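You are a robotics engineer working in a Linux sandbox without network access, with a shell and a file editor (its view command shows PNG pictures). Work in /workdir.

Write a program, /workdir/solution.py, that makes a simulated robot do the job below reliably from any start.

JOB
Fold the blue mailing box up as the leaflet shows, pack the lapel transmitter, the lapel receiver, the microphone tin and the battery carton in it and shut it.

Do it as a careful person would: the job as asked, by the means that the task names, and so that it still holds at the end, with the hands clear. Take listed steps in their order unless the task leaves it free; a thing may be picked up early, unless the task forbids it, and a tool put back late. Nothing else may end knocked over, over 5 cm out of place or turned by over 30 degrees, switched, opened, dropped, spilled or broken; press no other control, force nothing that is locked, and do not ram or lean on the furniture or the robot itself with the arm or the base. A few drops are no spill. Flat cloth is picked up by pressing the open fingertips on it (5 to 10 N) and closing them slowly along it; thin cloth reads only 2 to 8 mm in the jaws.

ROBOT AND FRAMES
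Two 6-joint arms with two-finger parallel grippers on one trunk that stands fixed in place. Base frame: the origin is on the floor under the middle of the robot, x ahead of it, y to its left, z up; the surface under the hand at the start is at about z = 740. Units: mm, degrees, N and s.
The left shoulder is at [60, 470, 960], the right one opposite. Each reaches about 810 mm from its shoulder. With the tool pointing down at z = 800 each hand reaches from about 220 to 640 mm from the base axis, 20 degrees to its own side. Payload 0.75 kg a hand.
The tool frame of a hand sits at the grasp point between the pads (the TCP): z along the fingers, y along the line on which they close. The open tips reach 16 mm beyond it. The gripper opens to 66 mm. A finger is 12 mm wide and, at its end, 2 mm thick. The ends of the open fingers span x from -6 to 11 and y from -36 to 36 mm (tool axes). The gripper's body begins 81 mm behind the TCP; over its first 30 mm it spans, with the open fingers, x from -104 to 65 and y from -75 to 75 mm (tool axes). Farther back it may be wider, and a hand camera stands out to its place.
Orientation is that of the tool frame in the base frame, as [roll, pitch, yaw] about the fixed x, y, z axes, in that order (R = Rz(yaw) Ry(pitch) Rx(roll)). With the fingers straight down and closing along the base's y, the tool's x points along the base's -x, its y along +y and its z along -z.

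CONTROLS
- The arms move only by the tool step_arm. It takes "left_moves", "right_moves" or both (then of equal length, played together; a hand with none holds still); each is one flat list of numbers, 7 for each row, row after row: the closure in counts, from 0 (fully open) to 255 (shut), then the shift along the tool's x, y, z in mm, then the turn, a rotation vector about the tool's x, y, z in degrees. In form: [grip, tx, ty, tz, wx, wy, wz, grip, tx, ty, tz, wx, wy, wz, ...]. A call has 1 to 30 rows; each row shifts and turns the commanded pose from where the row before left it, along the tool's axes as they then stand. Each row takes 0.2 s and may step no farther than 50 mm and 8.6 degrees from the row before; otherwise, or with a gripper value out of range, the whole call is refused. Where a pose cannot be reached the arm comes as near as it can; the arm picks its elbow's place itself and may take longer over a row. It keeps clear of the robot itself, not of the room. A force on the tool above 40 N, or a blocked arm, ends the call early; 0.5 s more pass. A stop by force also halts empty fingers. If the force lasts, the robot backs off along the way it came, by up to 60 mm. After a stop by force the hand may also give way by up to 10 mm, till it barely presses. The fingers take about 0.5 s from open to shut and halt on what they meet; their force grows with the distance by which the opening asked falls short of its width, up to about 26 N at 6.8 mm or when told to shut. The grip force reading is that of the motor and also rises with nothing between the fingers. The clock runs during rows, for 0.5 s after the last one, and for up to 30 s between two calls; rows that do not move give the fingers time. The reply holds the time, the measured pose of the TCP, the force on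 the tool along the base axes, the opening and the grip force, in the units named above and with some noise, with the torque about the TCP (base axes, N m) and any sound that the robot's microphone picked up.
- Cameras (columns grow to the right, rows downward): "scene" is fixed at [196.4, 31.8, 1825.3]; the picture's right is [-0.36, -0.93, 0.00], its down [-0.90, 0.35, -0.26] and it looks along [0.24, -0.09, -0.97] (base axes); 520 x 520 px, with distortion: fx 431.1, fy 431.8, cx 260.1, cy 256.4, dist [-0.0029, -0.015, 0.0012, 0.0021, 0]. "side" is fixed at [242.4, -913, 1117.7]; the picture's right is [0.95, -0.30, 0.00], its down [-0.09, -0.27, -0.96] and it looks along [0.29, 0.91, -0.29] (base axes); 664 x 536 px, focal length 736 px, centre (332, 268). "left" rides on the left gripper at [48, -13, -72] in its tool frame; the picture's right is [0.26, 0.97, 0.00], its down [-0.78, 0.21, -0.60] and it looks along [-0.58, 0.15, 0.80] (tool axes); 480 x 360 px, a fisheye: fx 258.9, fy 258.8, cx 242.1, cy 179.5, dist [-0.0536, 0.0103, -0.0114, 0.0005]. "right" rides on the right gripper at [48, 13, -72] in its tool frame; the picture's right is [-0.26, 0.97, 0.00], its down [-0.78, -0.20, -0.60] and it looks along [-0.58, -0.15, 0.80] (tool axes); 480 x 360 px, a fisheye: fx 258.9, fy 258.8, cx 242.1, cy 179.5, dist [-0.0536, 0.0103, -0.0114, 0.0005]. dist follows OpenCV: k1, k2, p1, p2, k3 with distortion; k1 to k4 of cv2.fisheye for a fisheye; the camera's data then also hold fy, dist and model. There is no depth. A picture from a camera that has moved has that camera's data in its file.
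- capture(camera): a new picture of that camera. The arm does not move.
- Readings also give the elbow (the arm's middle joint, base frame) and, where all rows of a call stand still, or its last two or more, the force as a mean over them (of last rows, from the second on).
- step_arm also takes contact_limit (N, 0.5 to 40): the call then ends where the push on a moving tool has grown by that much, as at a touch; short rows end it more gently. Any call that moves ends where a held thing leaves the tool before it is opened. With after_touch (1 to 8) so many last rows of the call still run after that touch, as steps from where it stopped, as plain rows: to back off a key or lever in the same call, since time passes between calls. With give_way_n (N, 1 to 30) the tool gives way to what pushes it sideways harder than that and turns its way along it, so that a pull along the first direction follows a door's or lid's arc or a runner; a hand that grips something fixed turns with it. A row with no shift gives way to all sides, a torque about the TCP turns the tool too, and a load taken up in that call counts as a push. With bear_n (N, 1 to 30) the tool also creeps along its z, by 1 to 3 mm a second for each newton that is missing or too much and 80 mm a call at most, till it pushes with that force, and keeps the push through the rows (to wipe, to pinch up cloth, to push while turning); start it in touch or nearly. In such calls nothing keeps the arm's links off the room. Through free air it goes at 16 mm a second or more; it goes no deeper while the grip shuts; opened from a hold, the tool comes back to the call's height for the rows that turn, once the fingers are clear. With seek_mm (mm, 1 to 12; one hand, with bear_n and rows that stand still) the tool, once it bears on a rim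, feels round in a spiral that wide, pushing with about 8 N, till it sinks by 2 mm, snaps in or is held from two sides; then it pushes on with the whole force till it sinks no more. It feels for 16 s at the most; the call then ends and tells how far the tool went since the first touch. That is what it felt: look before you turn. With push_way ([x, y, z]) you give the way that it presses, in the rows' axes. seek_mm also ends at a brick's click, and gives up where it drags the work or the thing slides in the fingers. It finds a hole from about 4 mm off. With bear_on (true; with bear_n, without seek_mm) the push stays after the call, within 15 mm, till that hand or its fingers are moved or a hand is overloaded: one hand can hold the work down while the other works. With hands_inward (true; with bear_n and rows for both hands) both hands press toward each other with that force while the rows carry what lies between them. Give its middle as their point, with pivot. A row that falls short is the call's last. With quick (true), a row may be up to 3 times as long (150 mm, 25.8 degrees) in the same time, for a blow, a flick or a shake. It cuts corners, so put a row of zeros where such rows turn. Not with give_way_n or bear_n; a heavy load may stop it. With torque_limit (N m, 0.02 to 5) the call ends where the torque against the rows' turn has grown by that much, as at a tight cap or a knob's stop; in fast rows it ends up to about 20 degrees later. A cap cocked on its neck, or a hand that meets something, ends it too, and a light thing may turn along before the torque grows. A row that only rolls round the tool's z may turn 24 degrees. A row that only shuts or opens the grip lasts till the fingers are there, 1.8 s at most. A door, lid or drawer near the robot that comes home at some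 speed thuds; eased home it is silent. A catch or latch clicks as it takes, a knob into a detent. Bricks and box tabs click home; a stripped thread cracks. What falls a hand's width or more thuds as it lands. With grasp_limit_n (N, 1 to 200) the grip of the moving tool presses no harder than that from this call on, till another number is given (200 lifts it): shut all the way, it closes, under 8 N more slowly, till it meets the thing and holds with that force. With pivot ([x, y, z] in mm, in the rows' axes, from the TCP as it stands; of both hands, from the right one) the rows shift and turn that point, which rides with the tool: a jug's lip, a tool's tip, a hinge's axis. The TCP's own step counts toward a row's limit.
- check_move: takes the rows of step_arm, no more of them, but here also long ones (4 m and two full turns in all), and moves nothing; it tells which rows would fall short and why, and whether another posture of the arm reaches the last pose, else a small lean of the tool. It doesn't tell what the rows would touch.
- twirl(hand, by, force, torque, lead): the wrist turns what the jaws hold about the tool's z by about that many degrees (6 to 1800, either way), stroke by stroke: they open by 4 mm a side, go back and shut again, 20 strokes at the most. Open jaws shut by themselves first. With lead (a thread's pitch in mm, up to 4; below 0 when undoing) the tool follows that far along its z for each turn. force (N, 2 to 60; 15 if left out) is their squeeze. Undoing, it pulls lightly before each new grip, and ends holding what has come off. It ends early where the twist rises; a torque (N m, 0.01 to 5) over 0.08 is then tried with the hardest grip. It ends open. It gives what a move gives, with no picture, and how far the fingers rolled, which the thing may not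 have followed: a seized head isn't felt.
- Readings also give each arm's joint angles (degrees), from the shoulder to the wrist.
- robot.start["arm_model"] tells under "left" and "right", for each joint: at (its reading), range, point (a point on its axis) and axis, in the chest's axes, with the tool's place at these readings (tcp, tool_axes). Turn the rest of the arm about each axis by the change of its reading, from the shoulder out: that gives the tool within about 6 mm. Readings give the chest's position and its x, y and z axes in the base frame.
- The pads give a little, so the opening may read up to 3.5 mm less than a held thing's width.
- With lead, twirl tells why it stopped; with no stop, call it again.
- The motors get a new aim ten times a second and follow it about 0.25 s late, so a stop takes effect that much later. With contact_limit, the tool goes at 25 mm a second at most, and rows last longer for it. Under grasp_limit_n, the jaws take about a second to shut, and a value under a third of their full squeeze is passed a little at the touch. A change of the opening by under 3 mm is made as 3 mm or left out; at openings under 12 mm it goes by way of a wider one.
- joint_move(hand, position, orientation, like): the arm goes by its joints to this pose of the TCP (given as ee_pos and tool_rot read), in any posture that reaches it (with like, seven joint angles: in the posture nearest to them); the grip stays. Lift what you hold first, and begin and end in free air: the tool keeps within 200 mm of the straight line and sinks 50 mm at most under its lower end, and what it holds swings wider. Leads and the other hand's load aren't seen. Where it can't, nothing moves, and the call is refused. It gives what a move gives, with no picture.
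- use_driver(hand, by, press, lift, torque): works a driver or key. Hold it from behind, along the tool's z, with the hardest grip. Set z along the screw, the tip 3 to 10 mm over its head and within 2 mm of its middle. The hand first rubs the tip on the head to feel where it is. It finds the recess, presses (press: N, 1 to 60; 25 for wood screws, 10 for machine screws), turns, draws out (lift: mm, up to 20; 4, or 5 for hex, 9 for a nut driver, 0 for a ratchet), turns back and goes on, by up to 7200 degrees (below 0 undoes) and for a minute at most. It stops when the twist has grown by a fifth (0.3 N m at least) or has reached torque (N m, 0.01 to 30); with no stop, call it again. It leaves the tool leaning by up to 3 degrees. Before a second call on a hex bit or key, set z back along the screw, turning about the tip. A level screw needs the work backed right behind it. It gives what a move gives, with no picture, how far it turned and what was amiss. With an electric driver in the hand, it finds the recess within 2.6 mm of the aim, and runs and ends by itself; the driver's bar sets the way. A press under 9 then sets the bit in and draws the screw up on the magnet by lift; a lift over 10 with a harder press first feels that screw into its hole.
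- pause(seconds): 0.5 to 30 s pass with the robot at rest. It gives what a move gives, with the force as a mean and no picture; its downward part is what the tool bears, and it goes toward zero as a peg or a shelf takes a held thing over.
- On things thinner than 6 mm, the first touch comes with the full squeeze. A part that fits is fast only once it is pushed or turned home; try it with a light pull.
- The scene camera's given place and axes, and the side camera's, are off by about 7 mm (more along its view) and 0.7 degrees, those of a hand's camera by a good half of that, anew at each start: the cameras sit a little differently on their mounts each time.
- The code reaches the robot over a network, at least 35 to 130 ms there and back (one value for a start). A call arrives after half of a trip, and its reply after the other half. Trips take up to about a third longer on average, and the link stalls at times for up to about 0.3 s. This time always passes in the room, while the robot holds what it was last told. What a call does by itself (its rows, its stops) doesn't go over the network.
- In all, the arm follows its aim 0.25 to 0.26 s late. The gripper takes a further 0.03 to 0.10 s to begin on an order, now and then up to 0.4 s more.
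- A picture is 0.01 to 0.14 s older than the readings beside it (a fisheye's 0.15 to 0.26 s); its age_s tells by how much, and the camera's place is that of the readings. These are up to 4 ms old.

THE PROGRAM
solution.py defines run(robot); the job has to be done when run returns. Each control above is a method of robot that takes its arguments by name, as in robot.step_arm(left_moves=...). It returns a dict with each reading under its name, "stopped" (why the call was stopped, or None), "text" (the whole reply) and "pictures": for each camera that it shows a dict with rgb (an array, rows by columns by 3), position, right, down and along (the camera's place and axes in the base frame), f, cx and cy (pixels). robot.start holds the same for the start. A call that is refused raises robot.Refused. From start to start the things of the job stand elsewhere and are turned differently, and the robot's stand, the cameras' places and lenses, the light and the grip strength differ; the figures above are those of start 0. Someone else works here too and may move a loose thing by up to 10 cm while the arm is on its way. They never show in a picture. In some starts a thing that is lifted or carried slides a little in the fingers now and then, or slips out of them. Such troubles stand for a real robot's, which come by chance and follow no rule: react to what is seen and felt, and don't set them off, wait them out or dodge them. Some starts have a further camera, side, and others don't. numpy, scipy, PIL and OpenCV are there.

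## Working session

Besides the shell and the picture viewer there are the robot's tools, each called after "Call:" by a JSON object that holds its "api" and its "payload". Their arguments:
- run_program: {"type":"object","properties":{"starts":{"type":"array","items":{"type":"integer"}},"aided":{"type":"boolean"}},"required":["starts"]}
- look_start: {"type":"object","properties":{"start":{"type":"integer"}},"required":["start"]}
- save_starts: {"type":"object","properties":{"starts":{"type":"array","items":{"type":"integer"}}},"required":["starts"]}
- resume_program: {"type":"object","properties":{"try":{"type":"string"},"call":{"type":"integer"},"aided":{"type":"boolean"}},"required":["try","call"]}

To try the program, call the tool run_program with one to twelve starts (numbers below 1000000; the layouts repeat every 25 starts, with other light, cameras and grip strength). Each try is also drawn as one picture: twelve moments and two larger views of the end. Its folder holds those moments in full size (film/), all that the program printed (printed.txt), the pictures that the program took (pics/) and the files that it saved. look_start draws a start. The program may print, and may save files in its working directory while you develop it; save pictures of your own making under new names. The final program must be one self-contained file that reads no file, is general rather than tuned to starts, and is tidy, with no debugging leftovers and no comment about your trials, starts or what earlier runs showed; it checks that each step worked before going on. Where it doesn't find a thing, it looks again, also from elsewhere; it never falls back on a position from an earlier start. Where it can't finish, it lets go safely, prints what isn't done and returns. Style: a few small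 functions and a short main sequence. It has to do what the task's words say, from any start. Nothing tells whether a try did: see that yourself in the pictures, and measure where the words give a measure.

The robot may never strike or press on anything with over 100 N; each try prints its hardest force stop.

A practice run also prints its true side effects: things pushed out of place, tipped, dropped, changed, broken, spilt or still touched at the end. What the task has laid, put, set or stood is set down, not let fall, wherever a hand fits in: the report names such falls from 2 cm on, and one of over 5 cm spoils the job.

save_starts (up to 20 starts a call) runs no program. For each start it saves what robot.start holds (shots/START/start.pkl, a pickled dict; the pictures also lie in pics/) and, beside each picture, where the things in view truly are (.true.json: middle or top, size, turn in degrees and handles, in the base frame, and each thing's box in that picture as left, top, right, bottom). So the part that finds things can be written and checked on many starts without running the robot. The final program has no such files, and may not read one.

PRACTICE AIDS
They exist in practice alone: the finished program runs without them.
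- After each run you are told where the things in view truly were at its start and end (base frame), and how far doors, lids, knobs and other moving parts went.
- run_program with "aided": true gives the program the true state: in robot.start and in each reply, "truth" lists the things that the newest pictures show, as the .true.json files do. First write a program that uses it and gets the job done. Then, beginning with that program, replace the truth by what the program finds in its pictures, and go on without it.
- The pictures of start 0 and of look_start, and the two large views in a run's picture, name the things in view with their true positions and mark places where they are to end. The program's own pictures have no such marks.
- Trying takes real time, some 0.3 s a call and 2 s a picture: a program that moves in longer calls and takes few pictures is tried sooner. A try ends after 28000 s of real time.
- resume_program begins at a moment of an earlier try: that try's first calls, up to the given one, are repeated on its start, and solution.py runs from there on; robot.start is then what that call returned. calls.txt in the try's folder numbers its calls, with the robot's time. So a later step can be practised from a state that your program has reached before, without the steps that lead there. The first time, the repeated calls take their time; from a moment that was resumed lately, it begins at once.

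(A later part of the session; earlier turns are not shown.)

```bash
cd /workdir; cat dev/p0_core.py dev/p1_move.py
```

```text
"""Folds the blue mailing box, packs the four parts of the microphone set in it and shuts it."""
import re
from contextlib import suppress

import cv2
import numpy as np
from scipy.spatial.transform import Rotation

TABLE = 740.0
HANDS = ('left', 'right')
SIDE = {'left': 1, 'right': -1}
UP = np.array([0.0, 0.0, 1.0])


class Trouble(Exception):
    """A step did not go as it should."""


# ---------------------------------------------------------------- geometry

def unit(v):
    v = np.asarray(v, float)
    return v / np.linalg.norm(v)


def rot(axis, degrees):
    return cv2.Rodrigues(unit(axis) * np.radians(degrees))[0]


def frame(position=(0, 0, 0), axes=None):
    T = np.eye(4)
    T[:3, 3] = position
    if axes is not None:
        T[:3, :3] = axes
    return T


def inverse(T):
    return frame(-T[:3, :3].T @ T[:3, 3], T[:3, :3].T)


def apply(T, points):
    return np.asarray(points, float) @ T[:3, :3].T + T[:3, 3]


def turn_about(point, axis, degrees):
    R = rot(axis, degrees)
    return frame(point - R @ np.asarray(point, float), R)


def twist(v):
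    """The frame of a shift (mm) and a rotation vector (degrees)."""
    return frame(v[:3], cv2.Rodrigues(np.radians(v[3:6]))[0])


def untwist(T):
    return np.r_[T[:3, 3], np.degrees(Rotation.from_matrix(T[:3, :3]).as_rotvec())]


def blend(A, B, share):
    return A @ twist(untwist(inverse(A) @ B) * share)


def flat_pose(x, y, yaw):
    return frame((x, y, TABLE), rot(UP, yaw))


def heading_of(v):
    return np.degrees(np.arctan2(v[1], v[0]))


def wrap(degrees):
    return (degrees + 180) % 360 - 180


def tool_axes(heading, slope, roll=0.0):
    """Fingers pointing towards a compass heading and down by a slope; at roll 0
    they close level, with the camera below and the bracket above them."""
    level = np.array([[0, 0, 1.0], [0, 1, 0], [-1, 0, 0]])
    return rot(UP, heading) @ rot((0, 1, 0), slope) @ level @ rot(UP, roll)


def aim(along, closing):
    """Tool axes with the fingers along one direction, closing as nearly as can be along another."""
    z = unit(along)
    y = unit(closing - z * np.dot(closing, z))
    return np.c_[np.cross(y, z), y, z]


def cos_sin(degrees):
    return np.cos(np.radians(degrees)), np.sin(np.radians(degrees))


# ---------------------------------------------------------------- cameras

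def camera_pose(pic):
    u, _, vt = np.linalg.svd(np.array([pic['right'], pic['down'], pic['along']], float).T)
    return frame(pic['position'], u @ vt)


def project(pic, camera, points):
    c = apply(inverse(camera), points)
    d = pic.get('dist')
    if pic.get('model') == 'fisheye':
        r = np.hypot(c[..., 0], c[..., 1]) + 1e-9
        t = np.minimum(np.arctan2(r, c[..., 2]), 1.35)
        q = t * t
        s = t * (1 + q * (d[0] + q * (d[1] + q * (d[2] + q * d[3])))) / r
        x, y = c[..., 0] * s, c[..., 1] * s
    else:
        z = np.maximum(c[..., 2], 1.0)
        x, y = c[..., 0] / z, c[..., 1] / z
        if d is not None:
            q = np.minimum(x * x + y * y, 1.5)
            k = 1 + q * (d[0] + q * (d[1] + q * d[4]))
            x, y = (x * k + 2 * d[2] * x * y + d[3] * (q + 2 * x * x),
                    y * k + d[2] * (q + 2 * y * y) + 2 * d[3] * x * y)
    return np.stack([pic['f'] * x + pic['cx'], pic.get('fy', pic['f']) * y + pic['cy']], -1)


def cast(points, eye, z):
    """Where points seem to lie on the level plane at height z, to an eye above them."""
    return (eye + (points - eye) * (eye[2] - z) / np.maximum(eye[2] - points[:, 2:], 1.0))[:, :2]


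# ---------------------------------------------------------------- kinematics

UPPER_ARM, FOREARM, WRIST_TO_TCP = np.hypot(300, 60), 300.0, 199.7
ELBOW_SET = np.degrees(np.arctan2(60, 300))


def links(hand, q):
    """Frames of the six joints and of the tool, at these joint readings."""
    s = SIDE[hand]
    steps = (((60, 470 * s, 960), UP, -s * q[0]), ((0, 0, 0), (0, 1, 0), q[1]),
             ((60, 0, 300), (0, 1, 0), q[2] - 90), ((200, 0, 0), (1, 0, 0), -s * q[3]),
             ((100, 0, 0), (0, 1, 0), q[4]), ((WRIST_TO_TCP, 0, 0), (1, 0, 0), -s * q[5]))
    T, out = np.eye(4), []
    for shift, axis, angle in steps:
        T = T @ frame(shift, rot(axis, angle))
        out.append(T)
    return out + [T @ frame(axes=tool_axes(0, 0))]


def joints_for(hand, T, near=None):
    """Joint angles (elbow up; the wrist as near as can be to a posture) for a tool pose,
    and the reach to spare in mm."""
    s = SIDE[hand]
    w = T[:3, 3] - WRIST_TO_TCP * T[:3, 2] - (60, 470 * s, 960)
    heading, out, span = heading_of(w), np.hypot(w[0], w[1]), np.linalg.norm(w)
    spare = UPPER_ARM + FOREARM - span
    at_shoulder = np.degrees(np.arccos(np.clip((UPPER_ARM**2 + span**2 - FOREARM**2) / (2 * UPPER_ARM * span), -1, 1)))
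    at_elbow = np.degrees(np.arccos(np.clip((UPPER_ARM**2 + FOREARM**2 - span**2) / (2 * UPPER_ARM * FOREARM), -1, 1)))
    lean = 90 - np.degrees(np.arctan2(w[2], out)) - at_shoulder - ELBOW_SET
    bend = 180 - at_elbow + ELBOW_SET
    M = (rot(UP, heading) @ rot((0, 1, 0), lean + bend - 90)).T @ T[:3, :3] @ tool_axes(0, 0).T
    pitch = np.degrees(np.arccos(np.clip(M[0, 0], -1, 1)))
    roll = np.degrees(np.arctan2(M[1, 0], -M[2, 0]))
    spin = np.degrees(np.arctan2(M[0, 1], M[0, 2]))
    if abs(wrap(-s * roll - (0 if near is None else near[3]))) > (120 if near is None else 90):
        roll, pitch, spin = wrap(roll + 180), -pitch, wrap(spin + 180)
    return np.array([-s * heading, lean, bend, -s * roll, pitch, -s * spin]), spare


def bearing(hand, point):
    """The heading from a hand's shoulder to a point."""
    return heading_of(point[:2] - np.array([60, 470 * SIDE[hand]]))


def block(x, y, z, spacing=12.0):
    """Points on the surface of a block with these spans."""
    axes = [np.linspace(a, b, max(2, int(abs(b - a) / spacing) + 2)) for a, b in (x, y, z)]
    grid = np.stack(np.meshgrid(*axes, indexing='ij'), -1).reshape(-1, 3)
    return grid[np.any((grid == grid.min(0)) | (grid == grid.max(0)), axis=1)]


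FINGER_PROFILE = np.array([[15, -1, 8, 1.2], [0, -6, 11, 7], [-25, -12, 15, 16], [-42, -15, 21, 23],
                           [-50, -16, 24, 26], [-81, -18, 23, 26]], float)


def finger_points():
    """The surface of the finger on the +y side, shut: its section at each z is given by FINGER_PROFILE."""
    points = []
    for z in np.r_[15:-50:-4, -50:-82:-8]:
        x0, x1, thick = (np.interp(-z, -FINGER_PROFILE[:, 0], FINGER_PROFILE[:, k]) for k in (1, 2, 3))
        points.append(block((x0, x1), (0, thick), (z, z), 7.0))
    return np.unique(np.concatenate(points), axis=0)


FINGER = finger_points()
BODY = np.concatenate([block((-22, 24), (-68, 68), (-81, -97)), block((-30, 24), (-32, 32), (-97, -200), 18),
                       block((36, 62), (-24, 24), (-62, -90)), block((-104, -30), (-23, 23), (-84, -135), 15)])


def hand_points(width):
    return np.concatenate([FINGER + (0, width / 2, 0), (FINGER + (0, width / 2, 0)) * (1, -1, 1), BODY])


def arm_balls(hand, q):
    """Centres of balls (some 40 mm in radius) that fill the arm from the shoulder to the wrist."""
    frames = links(hand, q)
    shoulder, elbow, wrist = (frames[k][:3, 3] for k in (1, 2, 4))
    return np.concatenate([np.linspace(shoulder, elbow, 8), np.linspace(elbow, wrist, 9), [apply(frames[5], (-150, 0, 0))]])


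# ---------------------------------------------------------------- the box

CARD = 2.6
HALF_W, HALF_D, WALL = 101.5, 81.5, 53.0


def rectangle(x0, x1, y0, y1):
    return [(x0, y0), (x1, y0), (x1, y1), (x0, y1)]


def symmetric(half):
    return half + [(-x, y) for x, y in reversed(half)]


def blank_panels():
    """Each panel: its parent, a point and the axis of its crease, and its outline on the flat blank.
    The box's x runs along the front wall and its y towards the lid."""
    panels = {
        'base': (None, None, None, rectangle(-HALF_W, HALF_W, -HALF_D, HALF_D)),
        'front': ('base', (0, -81.5), (-1, 0), rectangle(-100.5, 100.5, -134.7, -81.5)),
        'rim': ('front', (0, -134.7), (-1, 0), rectangle(-98.5, 98.5, -141.5, -134.7)),
        'inner': ('rim', (0, -141.5), (-1, 0), symmetric(
            [(98, -141.5), (95, -192.6), (73, -192.6), (72, -195.5), (40, -195.5), (39, -192.6)])),
        'back': ('base', (0, 81.5), (1, 0), rectangle(-100.5, 100.5, 81.5, 134.5)),
        'lid': ('back', (0, 134.5), (1, 0), rectangle(-96, 96, 134.5, 287.5)),
        'flap': ('lid', (0, 287.5), (1, 0), symmetric([(92, 287.5), (80, 332)]))}
    wing = [(96, 138.5), (110, 146.5), (122, 159), (141, 190.5), (141, 263), (96, 280)]
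    ear = [(103.5, 78.5), (152.7, 78.5), (152.7, 119), (142.5, 137.5), (103.5, 137.5)]
    for s, mark in ((1, '+'), (-1, '-')):
        panels['side' + mark] = ('base', (s * HALF_W, 0), (0, -s), rectangle(s * HALF_W, s * 154.5, -78.5, 78.5))
        panels['wing' + mark] = ('lid', (s * 96, 0), (0, -s), [(s * x, y) for x, y in wing])
        for e, end in ((1, 'back'), (-1, 'front')):
            panels[end + ' ear' + mark] = ('side' + mark, (0, e * 78.5), (e, 0), [(s * x, e * y) for x, y in ear])
    return panels


PANELS = blank_panels()


def panel_frames(folds):
    """Where each panel of the blank gets to with the creases folded by these angles."""
    out = {}
    for name, (parent, point, axis, _) in PANELS.items():
        out[name] = np.eye(4) if parent is None else out[parent] @ turn_about(
            np.r_[point, CARD / 2], np.r_[axis, 0], folds.get(name, 0.0))
    return out


class Box:
    """What is known of the box. Its frame has x away from the robot and y towards
    the lid, so it is a mirrored frame where the lid lies to the right."""

    def __init__(self, place, mirror):
        self.place, self.mirror, self.folds = np.array(place, float), mirror, {}
        self.lid_hand, self.front_hand = HANDS[::mirror]

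    def pose(self, place=None):
        return flat_pose(*(self.place if place is None else place)) @ np.diag([1, self.mirror, 1, 1])

    def mark(self, point, axes, tip, push=(0, 0, 0), width=None):
        """Puts a point of the tool (tip) at a point of the box."""
        B = self.pose()
        R = B[:3, :3] @ axes
        return Mark(frame(apply(B, point) - R @ np.asarray(tip, float), R * (1, self.mirror, 1)), B[:3, :3] @ push, width)

    def outlines(self, eye, folds, place=None):
        """The panels as they cover the table, to an eye."""
        return [cast(apply(self.pose(place) @ T, [(x, y, CARD) for x, y in PANELS[name][3]]), eye, TABLE)
                for name, T in panel_frames(folds).items()]


# ---------------------------------------------------------------- motion

LINK_MASSES = ((1, 0.79, (20, 0, 210)), (2, 0.32, (105, 0, 0)), (3, 0.41, (50, 0, 0)),
               (4, 0.115, (46, 0, 10)), (5, 0.85, (75, 0, 20)))


def joint_axes(hand, frames):
    s = -SIDE[hand]
    return np.array([T[:3, :3] @ a for T, a in zip(
        frames, ((0, 0, s), (0, 1, 0), (0, 1, 0), (s, 0, 0), (0, 1, 0), (s, 0, 0)))])


def weight_torques(hand, q):
    frames = links(hand, q)
    axes, out = joint_axes(hand, frames), np.zeros(6)
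    for link, mass, centre in LINK_MASSES:
        arms = (apply(frames[link], centre) - np.array([T[:3, 3] for T in frames[:link + 1]])) / 1000
        out[:link + 1] += np.sum(axes[:link + 1] * np.cross(arms, (0, 0, -9.81 * mass)), axis=1)
    return out


def force_torques(hand, q, force):
    frames = links(hand, q)
    arms = (frames[-1][:3, 3] - np.array([T[:3, 3] for T in frames[:6]])) / 1000
    return np.sum(joint_axes(hand, frames) * np.cross(arms, force), axis=1)


def correction(hand, q, errors):
    """From where a tool is read to where it is, given the joints' offsets and the shoulder's shift."""
    return frame(errors[6:9]) @ links(hand, q + errors[:6])[-1] @ inverse(links(hand, q)[-1])


OPEN = 66.0
SAG = np.array([0, 0.155, 0.07, 0.2, 0.22, 0])
GIVE = np.array([0.5, 0.33, 0.25, 0.8, 0.6, 0])
DRAG = np.array([0.32, 0.16, 0.37, 0.18, 0.09, 0.38])
DRAG_BY_LOAD = np.array([0, 0.067, 0.017, 0.06, 0.03, 0])


class Arm:
    """One arm: its calibration, the pose it was told and the pose that is meant by it."""

    def __init__(self, hand, start):
        self.hand, self.errors = hand, np.zeros(15)
        self.width = OPEN
        self.restart(start)

    def restart(self, reply):
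        self.posture = self.strained = self.angles(reply) + self.errors[:6]
        self.meant, self.push, self.way = self.pose(reply), np.zeros(3), np.zeros(6)
        self.go_slack(reply)

    def go_slack(self, reply):
        """After a stop, the robot aims the arm so that it stays where it is."""
        q = self.angles(reply)
        self.told, self.lost = links(self.hand, q - SAG * weight_torques(self.hand, q))[-1], True

    def angles(self, reply):
        return np.delete(reply[self.hand + '_joint angles'], 2)

    def reading(self, reply):
        axes = Rotation.from_euler('xyz', reply[self.hand + '_tool_rot'], degrees=True).as_matrix()
        return frame(reply[self.hand + '_ee_pos'], axes)

    def pose(self, reply):
        return correction(self.hand, self.angles(reply), self.errors) @ self.reading(reply)

    def joints(self, T, near=None):
        return joints_for(self.hand, frame(-self.errors[6:9]) @ T, near)[0]

    def tool(self, q):
        return frame(self.errors[6:9]) @ links(self.hand, q)[-1]

    def order_for(self, T, push):
        """The pose to tell the arm so that, with its errors, sag and friction, it truly
        gets to T and pushes there with that force."""
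        q = self.joints(T, self.posture)
        weight, effort = weight_torques(self.hand, q), force_torques(self.hand, q, push)
        strained = q + GIVE * effort
        self.way = np.clip(self.way + wrap(strained - self.strained) / 0.15, -1, 1)
        self.meant, self.posture, self.strained, self.push = T, q, strained, push
        lead = self.way * (DRAG + DRAG_BY_LOAD * np.abs(weight - effort)) - SAG * weight
        return links(self.hand, strained - self.errors[:6] + lead)[-1]


class Mark:
    """A point of a hand's path: the tool's pose, its push there and the opening (None: as before)."""

    def __init__(self, pose, push=(0, 0, 0), width=None):
        self.pose, self.push, self.width = pose, np.asarray(push, float), width

    def shifted(self, shift):
        return Mark(frame(shift) @ self.pose, width=self.width)


class Arms:
    """Both arms: turns paths of true poses into rows."""

    def __init__(self, robot):
        self.robot, self.last = robot, robot.start
        self.arm = {h: Arm(h, robot.start) for h in HANDS}
        self.scene_errors, self.surveys, self.wood = np.zeros(6), [], {}
        self.clicks, self.holder = 0, None

    def pose(self, hand):
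        return self.arm[hand].pose(self.last)

    def here(self, hand):
        arm = self.arm[hand]
        return Mark(arm.meant, arm.push, arm.width)

    def width(self, hand):
        return self.last[hand + '_width']

    def wait(self, seconds):
        self.last = self.robot.pause(seconds=seconds)

    def send(self, orders, **options):
        """Plays one call's worth of orders. Gives the reason if it was stopped."""
        moves = {}
        for h, steps in orders.items():
            arm, rows = self.arm[h], []
            for T, width in steps:
                rows += [np.clip(255 * (1 - width / OPEN), 0, 255), *untwist(inverse(arm.told) @ T)]
                arm.told = T
            moves[h + '_moves'] = [float(v) for v in rows]
        self.last = self.robot.step_arm(**moves, **options)
        self.clicks += self.last.get('heard', '').count('click')
        if self.last['stopped']:
            for arm in self.arm.values():
                arm.go_slack(self.last)
        return self.last['stopped'] or ('a pose was out of reach' if 'hand out of reach' in self.last['text'] else None)

    def play(self, orders, step=48, patience=4, **options):
        """Plays lists of orders. Both arms go slack at a stop, which also comes when a panel slips from
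        between the fingers or snaps. So they ease back to their orders and go on, unless it recurs."""
        standing = {h: (arm.told, arm.width) for h, arm in self.arm.items()}
        orders = self.within_row_limits(orders, step)
        while any(orders.values()):
            stop, done = self.send({h: o[:30] for h, o in orders.items()}, **options), 30
            if stop:
                patience -= 1 if 'left the tool' in stop else 3
                if patience < 0 or not self.last['stopped']:
                    for h in HANDS if self.last['stopped'] else orders:
                        self.arm[h].restart(self.last)
                    raise Trouble(stop)
                done = int((re.findall(r'row (\d+)', stop) or [30])[0])
                self.play({h: orders[h][:done][-1:] if h in orders else [standing[h]] for h in HANDS}, 12, patience)
            orders = {h: o[done:] for h, o in orders.items()}

    def find_aim(self, hand):
        """After a move that was cut short, the arm's aim isn't known: this tells it a new one outright."""
        arm = self.arm[hand]
        arm.told, arm.lost = arm.order_for(arm.meant, np.zeros(3)), False
        self.last = self.robot.joint_move(
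            hand=hand, position=arm.told[:3, 3].tolist(), like=self.last[hand + '_joint angles'],
            orientation=Rotation.from_matrix(arm.told[:3, :3]).as_euler('xyz', degrees=True).tolist())

    def move(self, paths, step=20.0, turn=6.0, rest=0, **options):
        """Moves the hands through their lists of marks, together."""
        paths = {h: [p] if isinstance(p, Mark) else p for h, p in paths.items()}
        orders = {h: [] for h in paths}
        for i in range(max(len(p) for p in paths.values())):
            legs = {h: (self.here(h), p[min(i, len(p) - 1)]) for h, p in paths.items()}
            n = max(rows_between(a, b, step, turn) for a, b in legs.values())
            for h, (a, b) in legs.items():
                self.arm[h].width = a.width if b.width is None else b.width
                for t in np.arange(1, n + 1) / n:
                    order = self.arm[h].order_for(blend(a.pose, b.pose, t), a.push + (b.push - a.push) * t)
                    orders[h].append((order, a.width + (self.arm[h].width - a.width) * t))
        self.play({h: o + o[-1:] * rest for h, o in orders.items()}, **options)

    def insist(self, hand, most):
        """Pushes harder, up to a force, where the hand has been held back from its mark."""
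        here = self.here(hand)
        push = here.push + 0.55 * (here.pose - self.pose(hand))[:3, 3]
        self.move({hand: Mark(here.pose, push * min(1.0, most / np.linalg.norm(push)))}, rest=2)

    def travel(self, goals, clear=TABLE + 110, **options):
        """A long move by the joints, with the TCP kept above a height on the way."""
        paths = {}
        for h, goal in goals.items():
            arm = self.arm[h]
            ends = [frame((0, 0, max(0, clear - T[2, 3]))) @ T for T in (arm.meant, goal.pose)]
            a, b = arm.joints(ends[0], arm.posture), arm.joints(ends[1])
            way = [arm.tool(a + (b - a) * t) for t in np.linspace(0, 1, 9)]
            paths[h] = [Mark(frame((0, 0, max(0, clear - T[2, 3]))) @ T, width=goal.width if i else None)
                        for i, T in enumerate(way)] + [goal]
        self.move(paths, step=40, turn=8, **options)

    def within_row_limits(self, orders, step):
        out = {h: [(self.arm[h].told, None)] for h in orders}
        for steps in zip(*orders.values()):
            legs = {h: (out[h][-1][0], T, width) for h, (T, width) in zip(orders, steps)}
            n = max(rows_between(Mark(a), Mark(b), step, 8.3) for a, b, _ in legs.values())
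            for h, (a, b, width) in legs.items():
                out[h] += [(blend(a, b, k / n), width) for k in range(1, n + 1)]
        return {h: o[1:] for h, o in out.items()}


def rows_between(a, b, step, turn):
    gap = untwist(inverse(a.pose) @ b.pose)
    return int(max(np.linalg.norm(gap[:3]) / step, np.linalg.norm(gap[3:]) / turn, np.linalg.norm(b.push - a.push) / 6)) + 1


PARKED = {h: Mark(frame((250, 460 * SIDE[h], 950), tool_axes(0, 90))) for h in HANDS}


def park(arms, *hands):
    moving = {h: PARKED[h] for h in hands or HANDS if not np.allclose(arms.arm[h].meant, PARKED[h].pose, atol=0.01)}
    if moving:
        arms.travel(moving)
    for h in moving:
        if arms.arm[h].lost:
            arms.find_aim(h)
            arms.move({h: PARKED[h]})


def let_go(arms, hand, height=70):
    here = arms.here(hand)
    arms.move({hand: [here.shifted((0, 0, 0)), here.shifted((0, 0, height))]}, step=15)


def retreat(arms):
    """Eases the hands off whatever they touch and parks them, last the one that holds the box down."""
    for hand in sorted(HANDS, key=lambda h: h == arms.holder):
        for _ in range(3):
            with suppress(Trouble, arms.robot.Refused):
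                loose = Mark(arms.pose(hand), width=min(OPEN, arms.width(hand) + 16 * (arms.width(hand) > 1.5)))
                arms.move({hand: [loose] * 3 + [loose.shifted(max(0, TABLE + 130 - loose.pose[2, 3]) * UP)]}, step=10, grasp_limit_n=200)
                park(arms, hand)
                break
```

```bash
cd /workdir; cat dev/p2_see.py dev/p3_calib.py
```

```text
# ---------------------------------------------------------------- pictures

def true_camera(pic, errors):
    if pic['name'] in HANDS:
        return correction(pic['name'], pic['joints'], errors) @ pic['given'] @ twist(errors[9:15])
    return pic['given'] @ twist(errors)


def clear_of_arms(arms, pic):
    """The mask of a picture's pixels that the robot doesn't hide."""
    rows, columns = np.indices(pic['rgb'].shape[:2])
    free = (np.hypot(columns - pic['cx'], rows - pic['cy']) < pic['f'] * 1.02).astype(np.uint8)
    for h, arm in arms.arm.items():
        hand = apply(arms.pose(h), hand_points(arms.width(h)))
        for points, radius in [(hand[:-len(BODY)], 4)] if h == pic['name'] else [(hand, 14), (arm_balls(h, arm.posture), 44)]:
            points = points[apply(inverse(pic['camera']), points)[:, 2] > radius]
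            sizes = pic['f'] * radius / np.linalg.norm(points - pic['camera'][:3, 3], axis=1)
            for (u, v), size in zip(project(pic, pic['camera'], points), sizes):
                cv2.circle(free, (int(u), int(v)), int(size) + 1, 0, -1)
    return free > 0


TABLE_POINTS = block((270, 600), (-520, 520), (TABLE, TABLE))


def colour_masks(arms, pic):
    """Sorts the pixels by their tint against that of the table's wood, whatever the light."""
    free = clear_of_arms(arms, pic)
    v = np.log(cv2.GaussianBlur(pic['rgb'].astype(np.float32), (0, 0), 0.6) + 8)
    table = sample(v * free[..., None], project(pic, pic['camera'], TABLE_POINTS[None]))[0]
    table = table[(table[:, 0] - table[:, 2] > 0.15) & (table[:, 0] > 4.2)]
    if len(table) > 40:
        arms.wood[pic['name']] = np.median(table, axis=0)
    v -= arms.wood.get(pic['name'], (5.1, 4.9, 4.65))
    red, blue, light = v[..., 0] - v[..., 1], v[..., 2] - v[..., 1], v[..., :2].mean(axis=2)
    wood = (np.abs(red) < 0.14) & (-0.24 < blue) & (blue < 0.16) & (light > -0.85)
    card = (red < -0.36) & (blue > 0.42)
    masks = {'wood': wood, 'card': card, 'thing': ~wood & ~card, 'red': red > 0.2, 'yellow': (blue < -0.3) & (light > -0.3),
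             'green': (red < -0.31) & (blue < 0.27) & (light > -0.7), 'black': ~card & (light < -0.65),
             'grey': ~card & (red < -0.12) & (blue > 0.18) & (light > -0.55), 'seen': free}
    return {name: (mask & free).astype(np.float32) for name, mask in masks.items()}


def look(arms, name='scene'):
    """A new picture, with its camera's true pose and its colours sorted."""
    pic = dict(arms.robot.capture(camera=name)['pictures'][name], name=name)
    pic['given'] = camera_pose(pic)
    if name in HANDS:
        pic['joints'] = arms.arm[name].angles(arms.last)
    pic['camera'] = true_camera(pic, arms.arm[name].errors if name in HANDS else arms.scene_errors)
    pic['colours'] = colour_masks(arms, pic)
    return pic


def sample(image, pixels):
    px = np.asarray(pixels, np.float32)
    return cv2.remap(image, px[..., 0], px[..., 1], cv2.INTER_LINEAR, borderMode=cv2.BORDER_CONSTANT)


class TopView:
    """A picture's colours, laid out on a patch of a level plane."""

    def __init__(self, pic, centre, span, mm, z=TABLE):
        self.eye, self.mm, self.z = pic['camera'][:3, 3], mm, z
        self.corner = np.asarray(centre[:2], float) - np.asarray(span) / 2
        grid = np.stack(np.meshgrid(*(np.arange(0, s, mm) for s in span), [z], indexing='ij'), -1)[:, :, 0]
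        pixels = project(pic, pic['camera'], grid + np.r_[self.corner, 0])
        self.colour = {name: sample(mask, pixels) for name, mask in pic['colours'].items()}

    def draw(self, outlines, margin=0, around=None):
        """The mask of some outlines, grown by a margin: on this view, or as a kernel around a point."""
        corner, shape = self.corner, self.colour['seen'].shape
        if around is not None:
            half = np.ceil((np.abs(np.concatenate(outlines) - around).max(axis=0) + margin) / self.mm).astype(int) + 1
            corner, shape = around - half * self.mm, 2 * half + 1
        mask = np.zeros(shape, np.uint8)
        for outline in outlines:
            points = np.round((outline - corner)[:, ::-1] / self.mm * 8).astype(np.int32)
            cv2.fillPoly(mask, [points], 1, shift=3)
            if margin:
                cv2.polylines(mask, [points], True, 1, int(2 * margin / self.mm), shift=3)
        return mask.astype(np.float32)

    def card(self):
        """The card's mask, without the blue floor beyond the table."""
        wood = cv2.morphologyEx((self.colour['wood'] > 0.7).astype(np.uint8), cv2.MORPH_OPEN, np.ones((3, 3)))
        table = np.zeros(wood.shape, np.float32)
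        if wood.any():
            cv2.fillConvexPoly(table, cv2.convexHull(cv2.findNonZero(wood)), 1)
        return self.colour['card'] * table

    def peak(self, scores):
        """The highest score and its place."""
        return scores.max(), self.corner + self.mm * np.array(np.unravel_index(scores.argmax(), scores.shape))


def summed(image, kernel):
    return cv2.filter2D(image, -1, kernel, borderType=cv2.BORDER_CONSTANT)


# ---------------------------------------------------------------- seeing the box

def outline_samples(spacing=7.0):
    """Points along the panels' borders: panel, place on the blank, and direction of the border."""
    names, points, along = [], [], []
    for name, (_, _, _, outline) in PANELS.items():
        corners = np.array(outline, float)
        for a, b in zip(corners, np.roll(corners, -1, axis=0)):
            n = max(1, int(np.linalg.norm(b - a) / spacing))
            for k in range(n):
                names.append(name)
                points.append(a + (b - a) * (k + 0.5) / n)
                along.append(unit(b - a))
    return np.array([list(PANELS).index(n) for n in names]), np.array(points), np.array(along)


EDGE_PANEL, EDGE_POINT, EDGE_ALONG = outline_samples()


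def edge_points(folds):
    """The borders' points in the box's frame, their directions, and the step from there to the card's face."""
    T = np.array(list(panel_frames(folds).values()))[EDGE_PANEL]
    half = T[:, :3, 2] * CARD / 2
    return (np.einsum('nij,nj->ni', T[:, :3, :2], EDGE_POINT) + T[:, :3, 3] + half,
            np.einsum('nij,nj->ni', T[:, :3, :2], EDGE_ALONG), half)


def silhouette(pic, camera, folds):
    """The box's mask in a picture, with the camera given in the box's frame."""
    h, w = pic['rgb'].shape[:2]
    mask = np.zeros((h * 2, w * 2), np.uint8)
    for name, T in panel_frames(folds).items():
        corners = np.array(PANELS[name][3], float)
        border = np.concatenate([np.linspace(a, b, 10, endpoint=False) for a, b in zip(corners, np.roll(corners, -1, 0))])
        for z in (0, CARD):
            px = project(pic, camera, apply(T, np.c_[border, np.full(len(border), z)]))
            cv2.fillPoly(mask, [np.round(np.clip(px * 2 + 0.5, -5000, 5000) * 8).astype(np.int32)], 1, shift=3)
    return cv2.resize(mask.astype(np.float32), (w, h), interpolation=cv2.INTER_AREA)


def match_edges(pic, camera, folds, reach):
    """For the points of the box's silhouette: where card turns to wood within reach of them.
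    Gives their numbers, the face they lie on, the picture's normals and the pixels found."""
    middle, along, half = edge_points(folds)
    px = project(pic, camera, middle)
    tangent = project(pic, camera, middle + along) - px
    normal = np.c_[tangent[:, 1], -tangent[:, 0]] / (np.linalg.norm(tangent, axis=1, keepdims=True) + 1e-9)
    face = np.sum((project(pic, camera, middle + half) - px) * normal, axis=1)
    mask = silhouette(pic, camera, folds)
    probe = (np.abs(face)[:, None] + np.array([2.0, 4.0, 7.0]))[..., None] * normal[:, None]
    ahead, behind = sample(mask, px[:, None] + probe), sample(mask, px[:, None] - probe)
    out = np.where(ahead.max(1) < 0.3, 1, 0) - np.where(behind.max(1) < 0.3, 1, 0)
    normal = normal * out[:, None]
    start = px + np.abs(face)[:, None] * normal
    steps = np.arange(-reach - 4, reach + 4.01, 0.5)
    across = start[:, None] + steps[None, :, None] * normal[:, None]
    card, wood = (sample(pic['colours'][name], across) > 0.5 for name in ('card', 'wood'))
    red = sample(pic['rgb'][..., 0].astype(np.float32), across)
    edge = card[:, :-14] & card[:, 2:-12] & wood[:, 12:-2] & wood[:, 14:]
    rise = np.where(edge, red[:, 9:-5] - red[:, 5:-9], 0) * np.exp(-0.5 * (steps[7:-7] / (0.8 * reach + 1))**2)
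    best = rise.argmax(axis=1)
    good = np.flatnonzero((out != 0) & (rise.max(axis=1) > 8) & (apply(inverse(camera), middle)[:, 2] > 25))
    window = red[good[:, None], best[good, None] + np.arange(15)]
    low, high = window[:, :3].mean(1, keepdims=True), window[:, -3:].mean(1, keepdims=True)
    share = np.clip((window - low) / np.maximum(high - low, 1), 0, 1)
    offset = steps[best[good] + 14] + 0.25 - 0.5 * share.sum(axis=1)
    return good, np.sign(face * out)[good], normal[good], start[good] + offset[:, None] * normal[good]


def edge_errors(pic, camera, folds, match):
    good, face, normal, found = match
    middle, _, half = edge_points(folds) if folds else FLAT_EDGES
    return np.sum((project(pic, camera, middle[good] + face[:, None] * half[good]) - found) * normal, axis=1)


FLAT_EDGES = edge_points({})


def fit_edges(views, x, reaches):
    """Fits unknowns x, each in units of its likely size, to the box's edges. A view is a picture, the
    numbers of its unknowns, and a function of them that gives the camera in the box's frame and the folds.
    Gives the unknowns, and for each view the errors that are left, in pixels."""
    for reach in reaches:
        matches = [match_edges(pic, *model(x[own]), reach) for pic, own, model in views]
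        for _ in range(2):
            stiffness, pull, left = 0.5 * np.eye(len(x)), 0.5 * x, []
            for (pic, own, model), match in zip(views, matches):
                errors = edge_errors(pic, *model(x[own]), match)
                slopes = np.array([edge_errors(pic, *model(x[own] + step), match) - errors
                                   for step in 0.01 * np.eye(len(own))]) / 0.01
                weighted = slopes / (1 + (errors / max(0.7, reach / 4))**2)
                stiffness[np.ix_(own, own)] += weighted @ slopes.T
                pull[own] += weighted @ errors
                left.append(errors)
            x = x - np.linalg.solve(stiffness, pull)
    return x, left


def search_box(pic, box, yaws):
    """The place, at one of these yaws, at which the box covers most card and least wood."""
    view = TopView(pic, (450, 0), (800, 1300), 3.0)
    evidence, found = view.card() - view.colour['wood'], []
    for yaw in yaws:
        kernel = view.draw(box.outlines(view.eye, box.folds, np.r_[box.place[:2], yaw]), around=box.place[:2])
        score, place = view.peak(summed(evidence, kernel))
        found.append((score, *place, yaw))
    return np.array(max(found)[1:])


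def fit_box(pic, box):
    """Refines the box's place by its edges. Gives the angles that its folds seem to have."""
    start, names = box.place.copy(), list(box.folds)

    def model(v):
        return (inverse(box.pose(start + v[:3] * (10, 10, 3))) @ pic['camera'],
                {name: box.folds[name] + 6 * change for name, change in zip(names, v[3:])})
    x, (errors,) = fit_edges([(pic, np.arange(3 + len(names)), model)], np.zeros(3 + len(names)), (6, 4, 2))
    if np.sum(np.abs(errors) < 1) < 25:
        raise Trouble('the box cannot be made out')
    box.place = start + x[:3] * (10, 10, 3)
    return model(x)[1]


def locate(arms, box):
    """Finds the box anew with the scene camera. Gives that picture."""
    pic = look(arms)
    box.place = search_box(pic, box, box.place[2] + np.arange(-30, 31, 3))
    fit_box(pic, box)
    return pic


def find_blank(arms):
    park(arms)
    pic = look(arms)
    x, y, yaw = search_box(pic, Box((400, 0, 0), 1), np.arange(-180, 180, 3))
    box = Box((x, y, yaw), 1) if abs(yaw) < 90 else Box((x, y, wrap(yaw + 180)), -1)
    fit_box(pic, box)
    return box


def still_covered(pic, box, panel):
    """Of the table that a panel should have left bare, the share that card still covers."""
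    view = TopView(pic, box.place, (600, 900), 2.0)
    flat = box.outlines(view.eye, {})[list(PANELS).index(panel)]
    bare = view.draw([flat]) * (1 - view.draw(box.outlines(view.eye, box.folds), 6))
    card, wood = np.sum(bare * view.card()), np.sum(bare * view.colour['wood'])
    return card / max(card + wood, 30)


# ---------------------------------------------------------------- calibration

ARM_ERROR_SIZES = np.r_[0.4, 0.5, 0.6, 1.0, 2.5, 3.5, 6, 6, 4, 3, 3, 4, 0.4, 0.4, 0.4]
SCENE_ERROR_SIZES = np.r_[4, 4, 8, 0.3, 0.3, 0.5]
PLACE_ERROR_SIZES = np.r_[30, 30, 3]
SURVEY_POSES = ((40, 200, 0, 55, 0), (60, 120, -25, 50, -60), (40, 130, 0, 80, -90),
                (0, 100, 0, 50, 0), (40, 130, 0, 75, 90), (20, 150, 25, 50, 60))


def survey_pictures(arms, hand, box):
    """Pictures of the flat blank from a hand in several postures."""
    centre = np.minimum(apply(box.pose(), (0, 60, 0)), (440, np.inf, np.inf))
    s, heading, pics = SIDE[hand], bearing(hand, centre), []
    for back, height, turn, slope, roll in SURVEY_POSES:
        T = frame(centre + rot(UP, heading + s * turn) @ (-back, 0, height), tool_axes(heading + s * turn, slope, s * roll))
        while joints_for(hand, T)[1] < 25:
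            T[:3, 3] -= rot(UP, heading) @ (10, 0, 0)
        arms.travel({hand: Mark(T, width=OPEN)}, clear=TABLE + 80, rest=2)
        pics.append(look(arms, hand))
    park(arms, hand)
    return pics


def calibrate(arms, box, surveys):
    """Fits both arms' joint offsets, the three cameras' mounts and the blank's places to the surveys."""
    sizes = np.r_[ARM_ERROR_SIZES, ARM_ERROR_SIZES, SCENE_ERROR_SIZES, np.tile(PLACE_ERROR_SIZES, len(surveys))]
    numbers = {'left': np.arange(15), 'right': np.arange(15, 30), 'scene': np.arange(30, 36)}

    def view(pic, k, place):
        own = np.r_[numbers[pic['name']], 36 + 3 * k + np.arange(3)]
        return pic, own, lambda v: (
            inverse(box.pose(place + (v * sizes[own])[-3:])) @ true_camera(pic, (v * sizes[own])[:-3]), {})
    known = np.r_[arms.arm['left'].errors, arms.arm['right'].errors, arms.scene_errors, np.zeros(3 * len(surveys))]
    x, left = fit_edges([view(pic, k, place) for k, (place, pics) in enumerate(surveys) for pic in pics],
                        known / sizes, (50, 40, 25, 12, 6, 3) if len(surveys) == 1 else (8, 3))
    x *= sizes
    names = [pic['name'] for _, pics in surveys for pic in pics]
    for name in numbers:
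        errors = np.concatenate([e for e, n in zip(left, names) if n == name])
        if np.sum(np.abs(errors) < 1) < (60 if name == 'scene' else 250):
            raise Trouble('the %s camera does not agree with the blank' % name)
    for h, arm in arms.arm.items():
        arm.errors = x[numbers[h]]
        arm.meant = arms.pose(h)
        arm.posture = arm.strained = arm.joints(arm.meant)
    arms.scene_errors = x[numbers['scene']]
    arms.surveys = [(place + change, pics) for (place, pics), change in zip(surveys, x[36:].reshape(-1, 3))]
    box.place = arms.surveys[-1][0].copy()


def survey(arms, box):
    """Learns where the hands and cameras truly are, with the flat blank as the gauge."""
    pics, place = [locate(arms, box)], box.place.copy()
    for hand in HANDS:
        pics += survey_pictures(arms, hand, box)
    locate(arms, box)
    if np.abs(box.place - place).max() > 2:
        raise Trouble('the blank was moved during the survey')
    calibrate(arms, box, arms.surveys + [(place, pics)])
```

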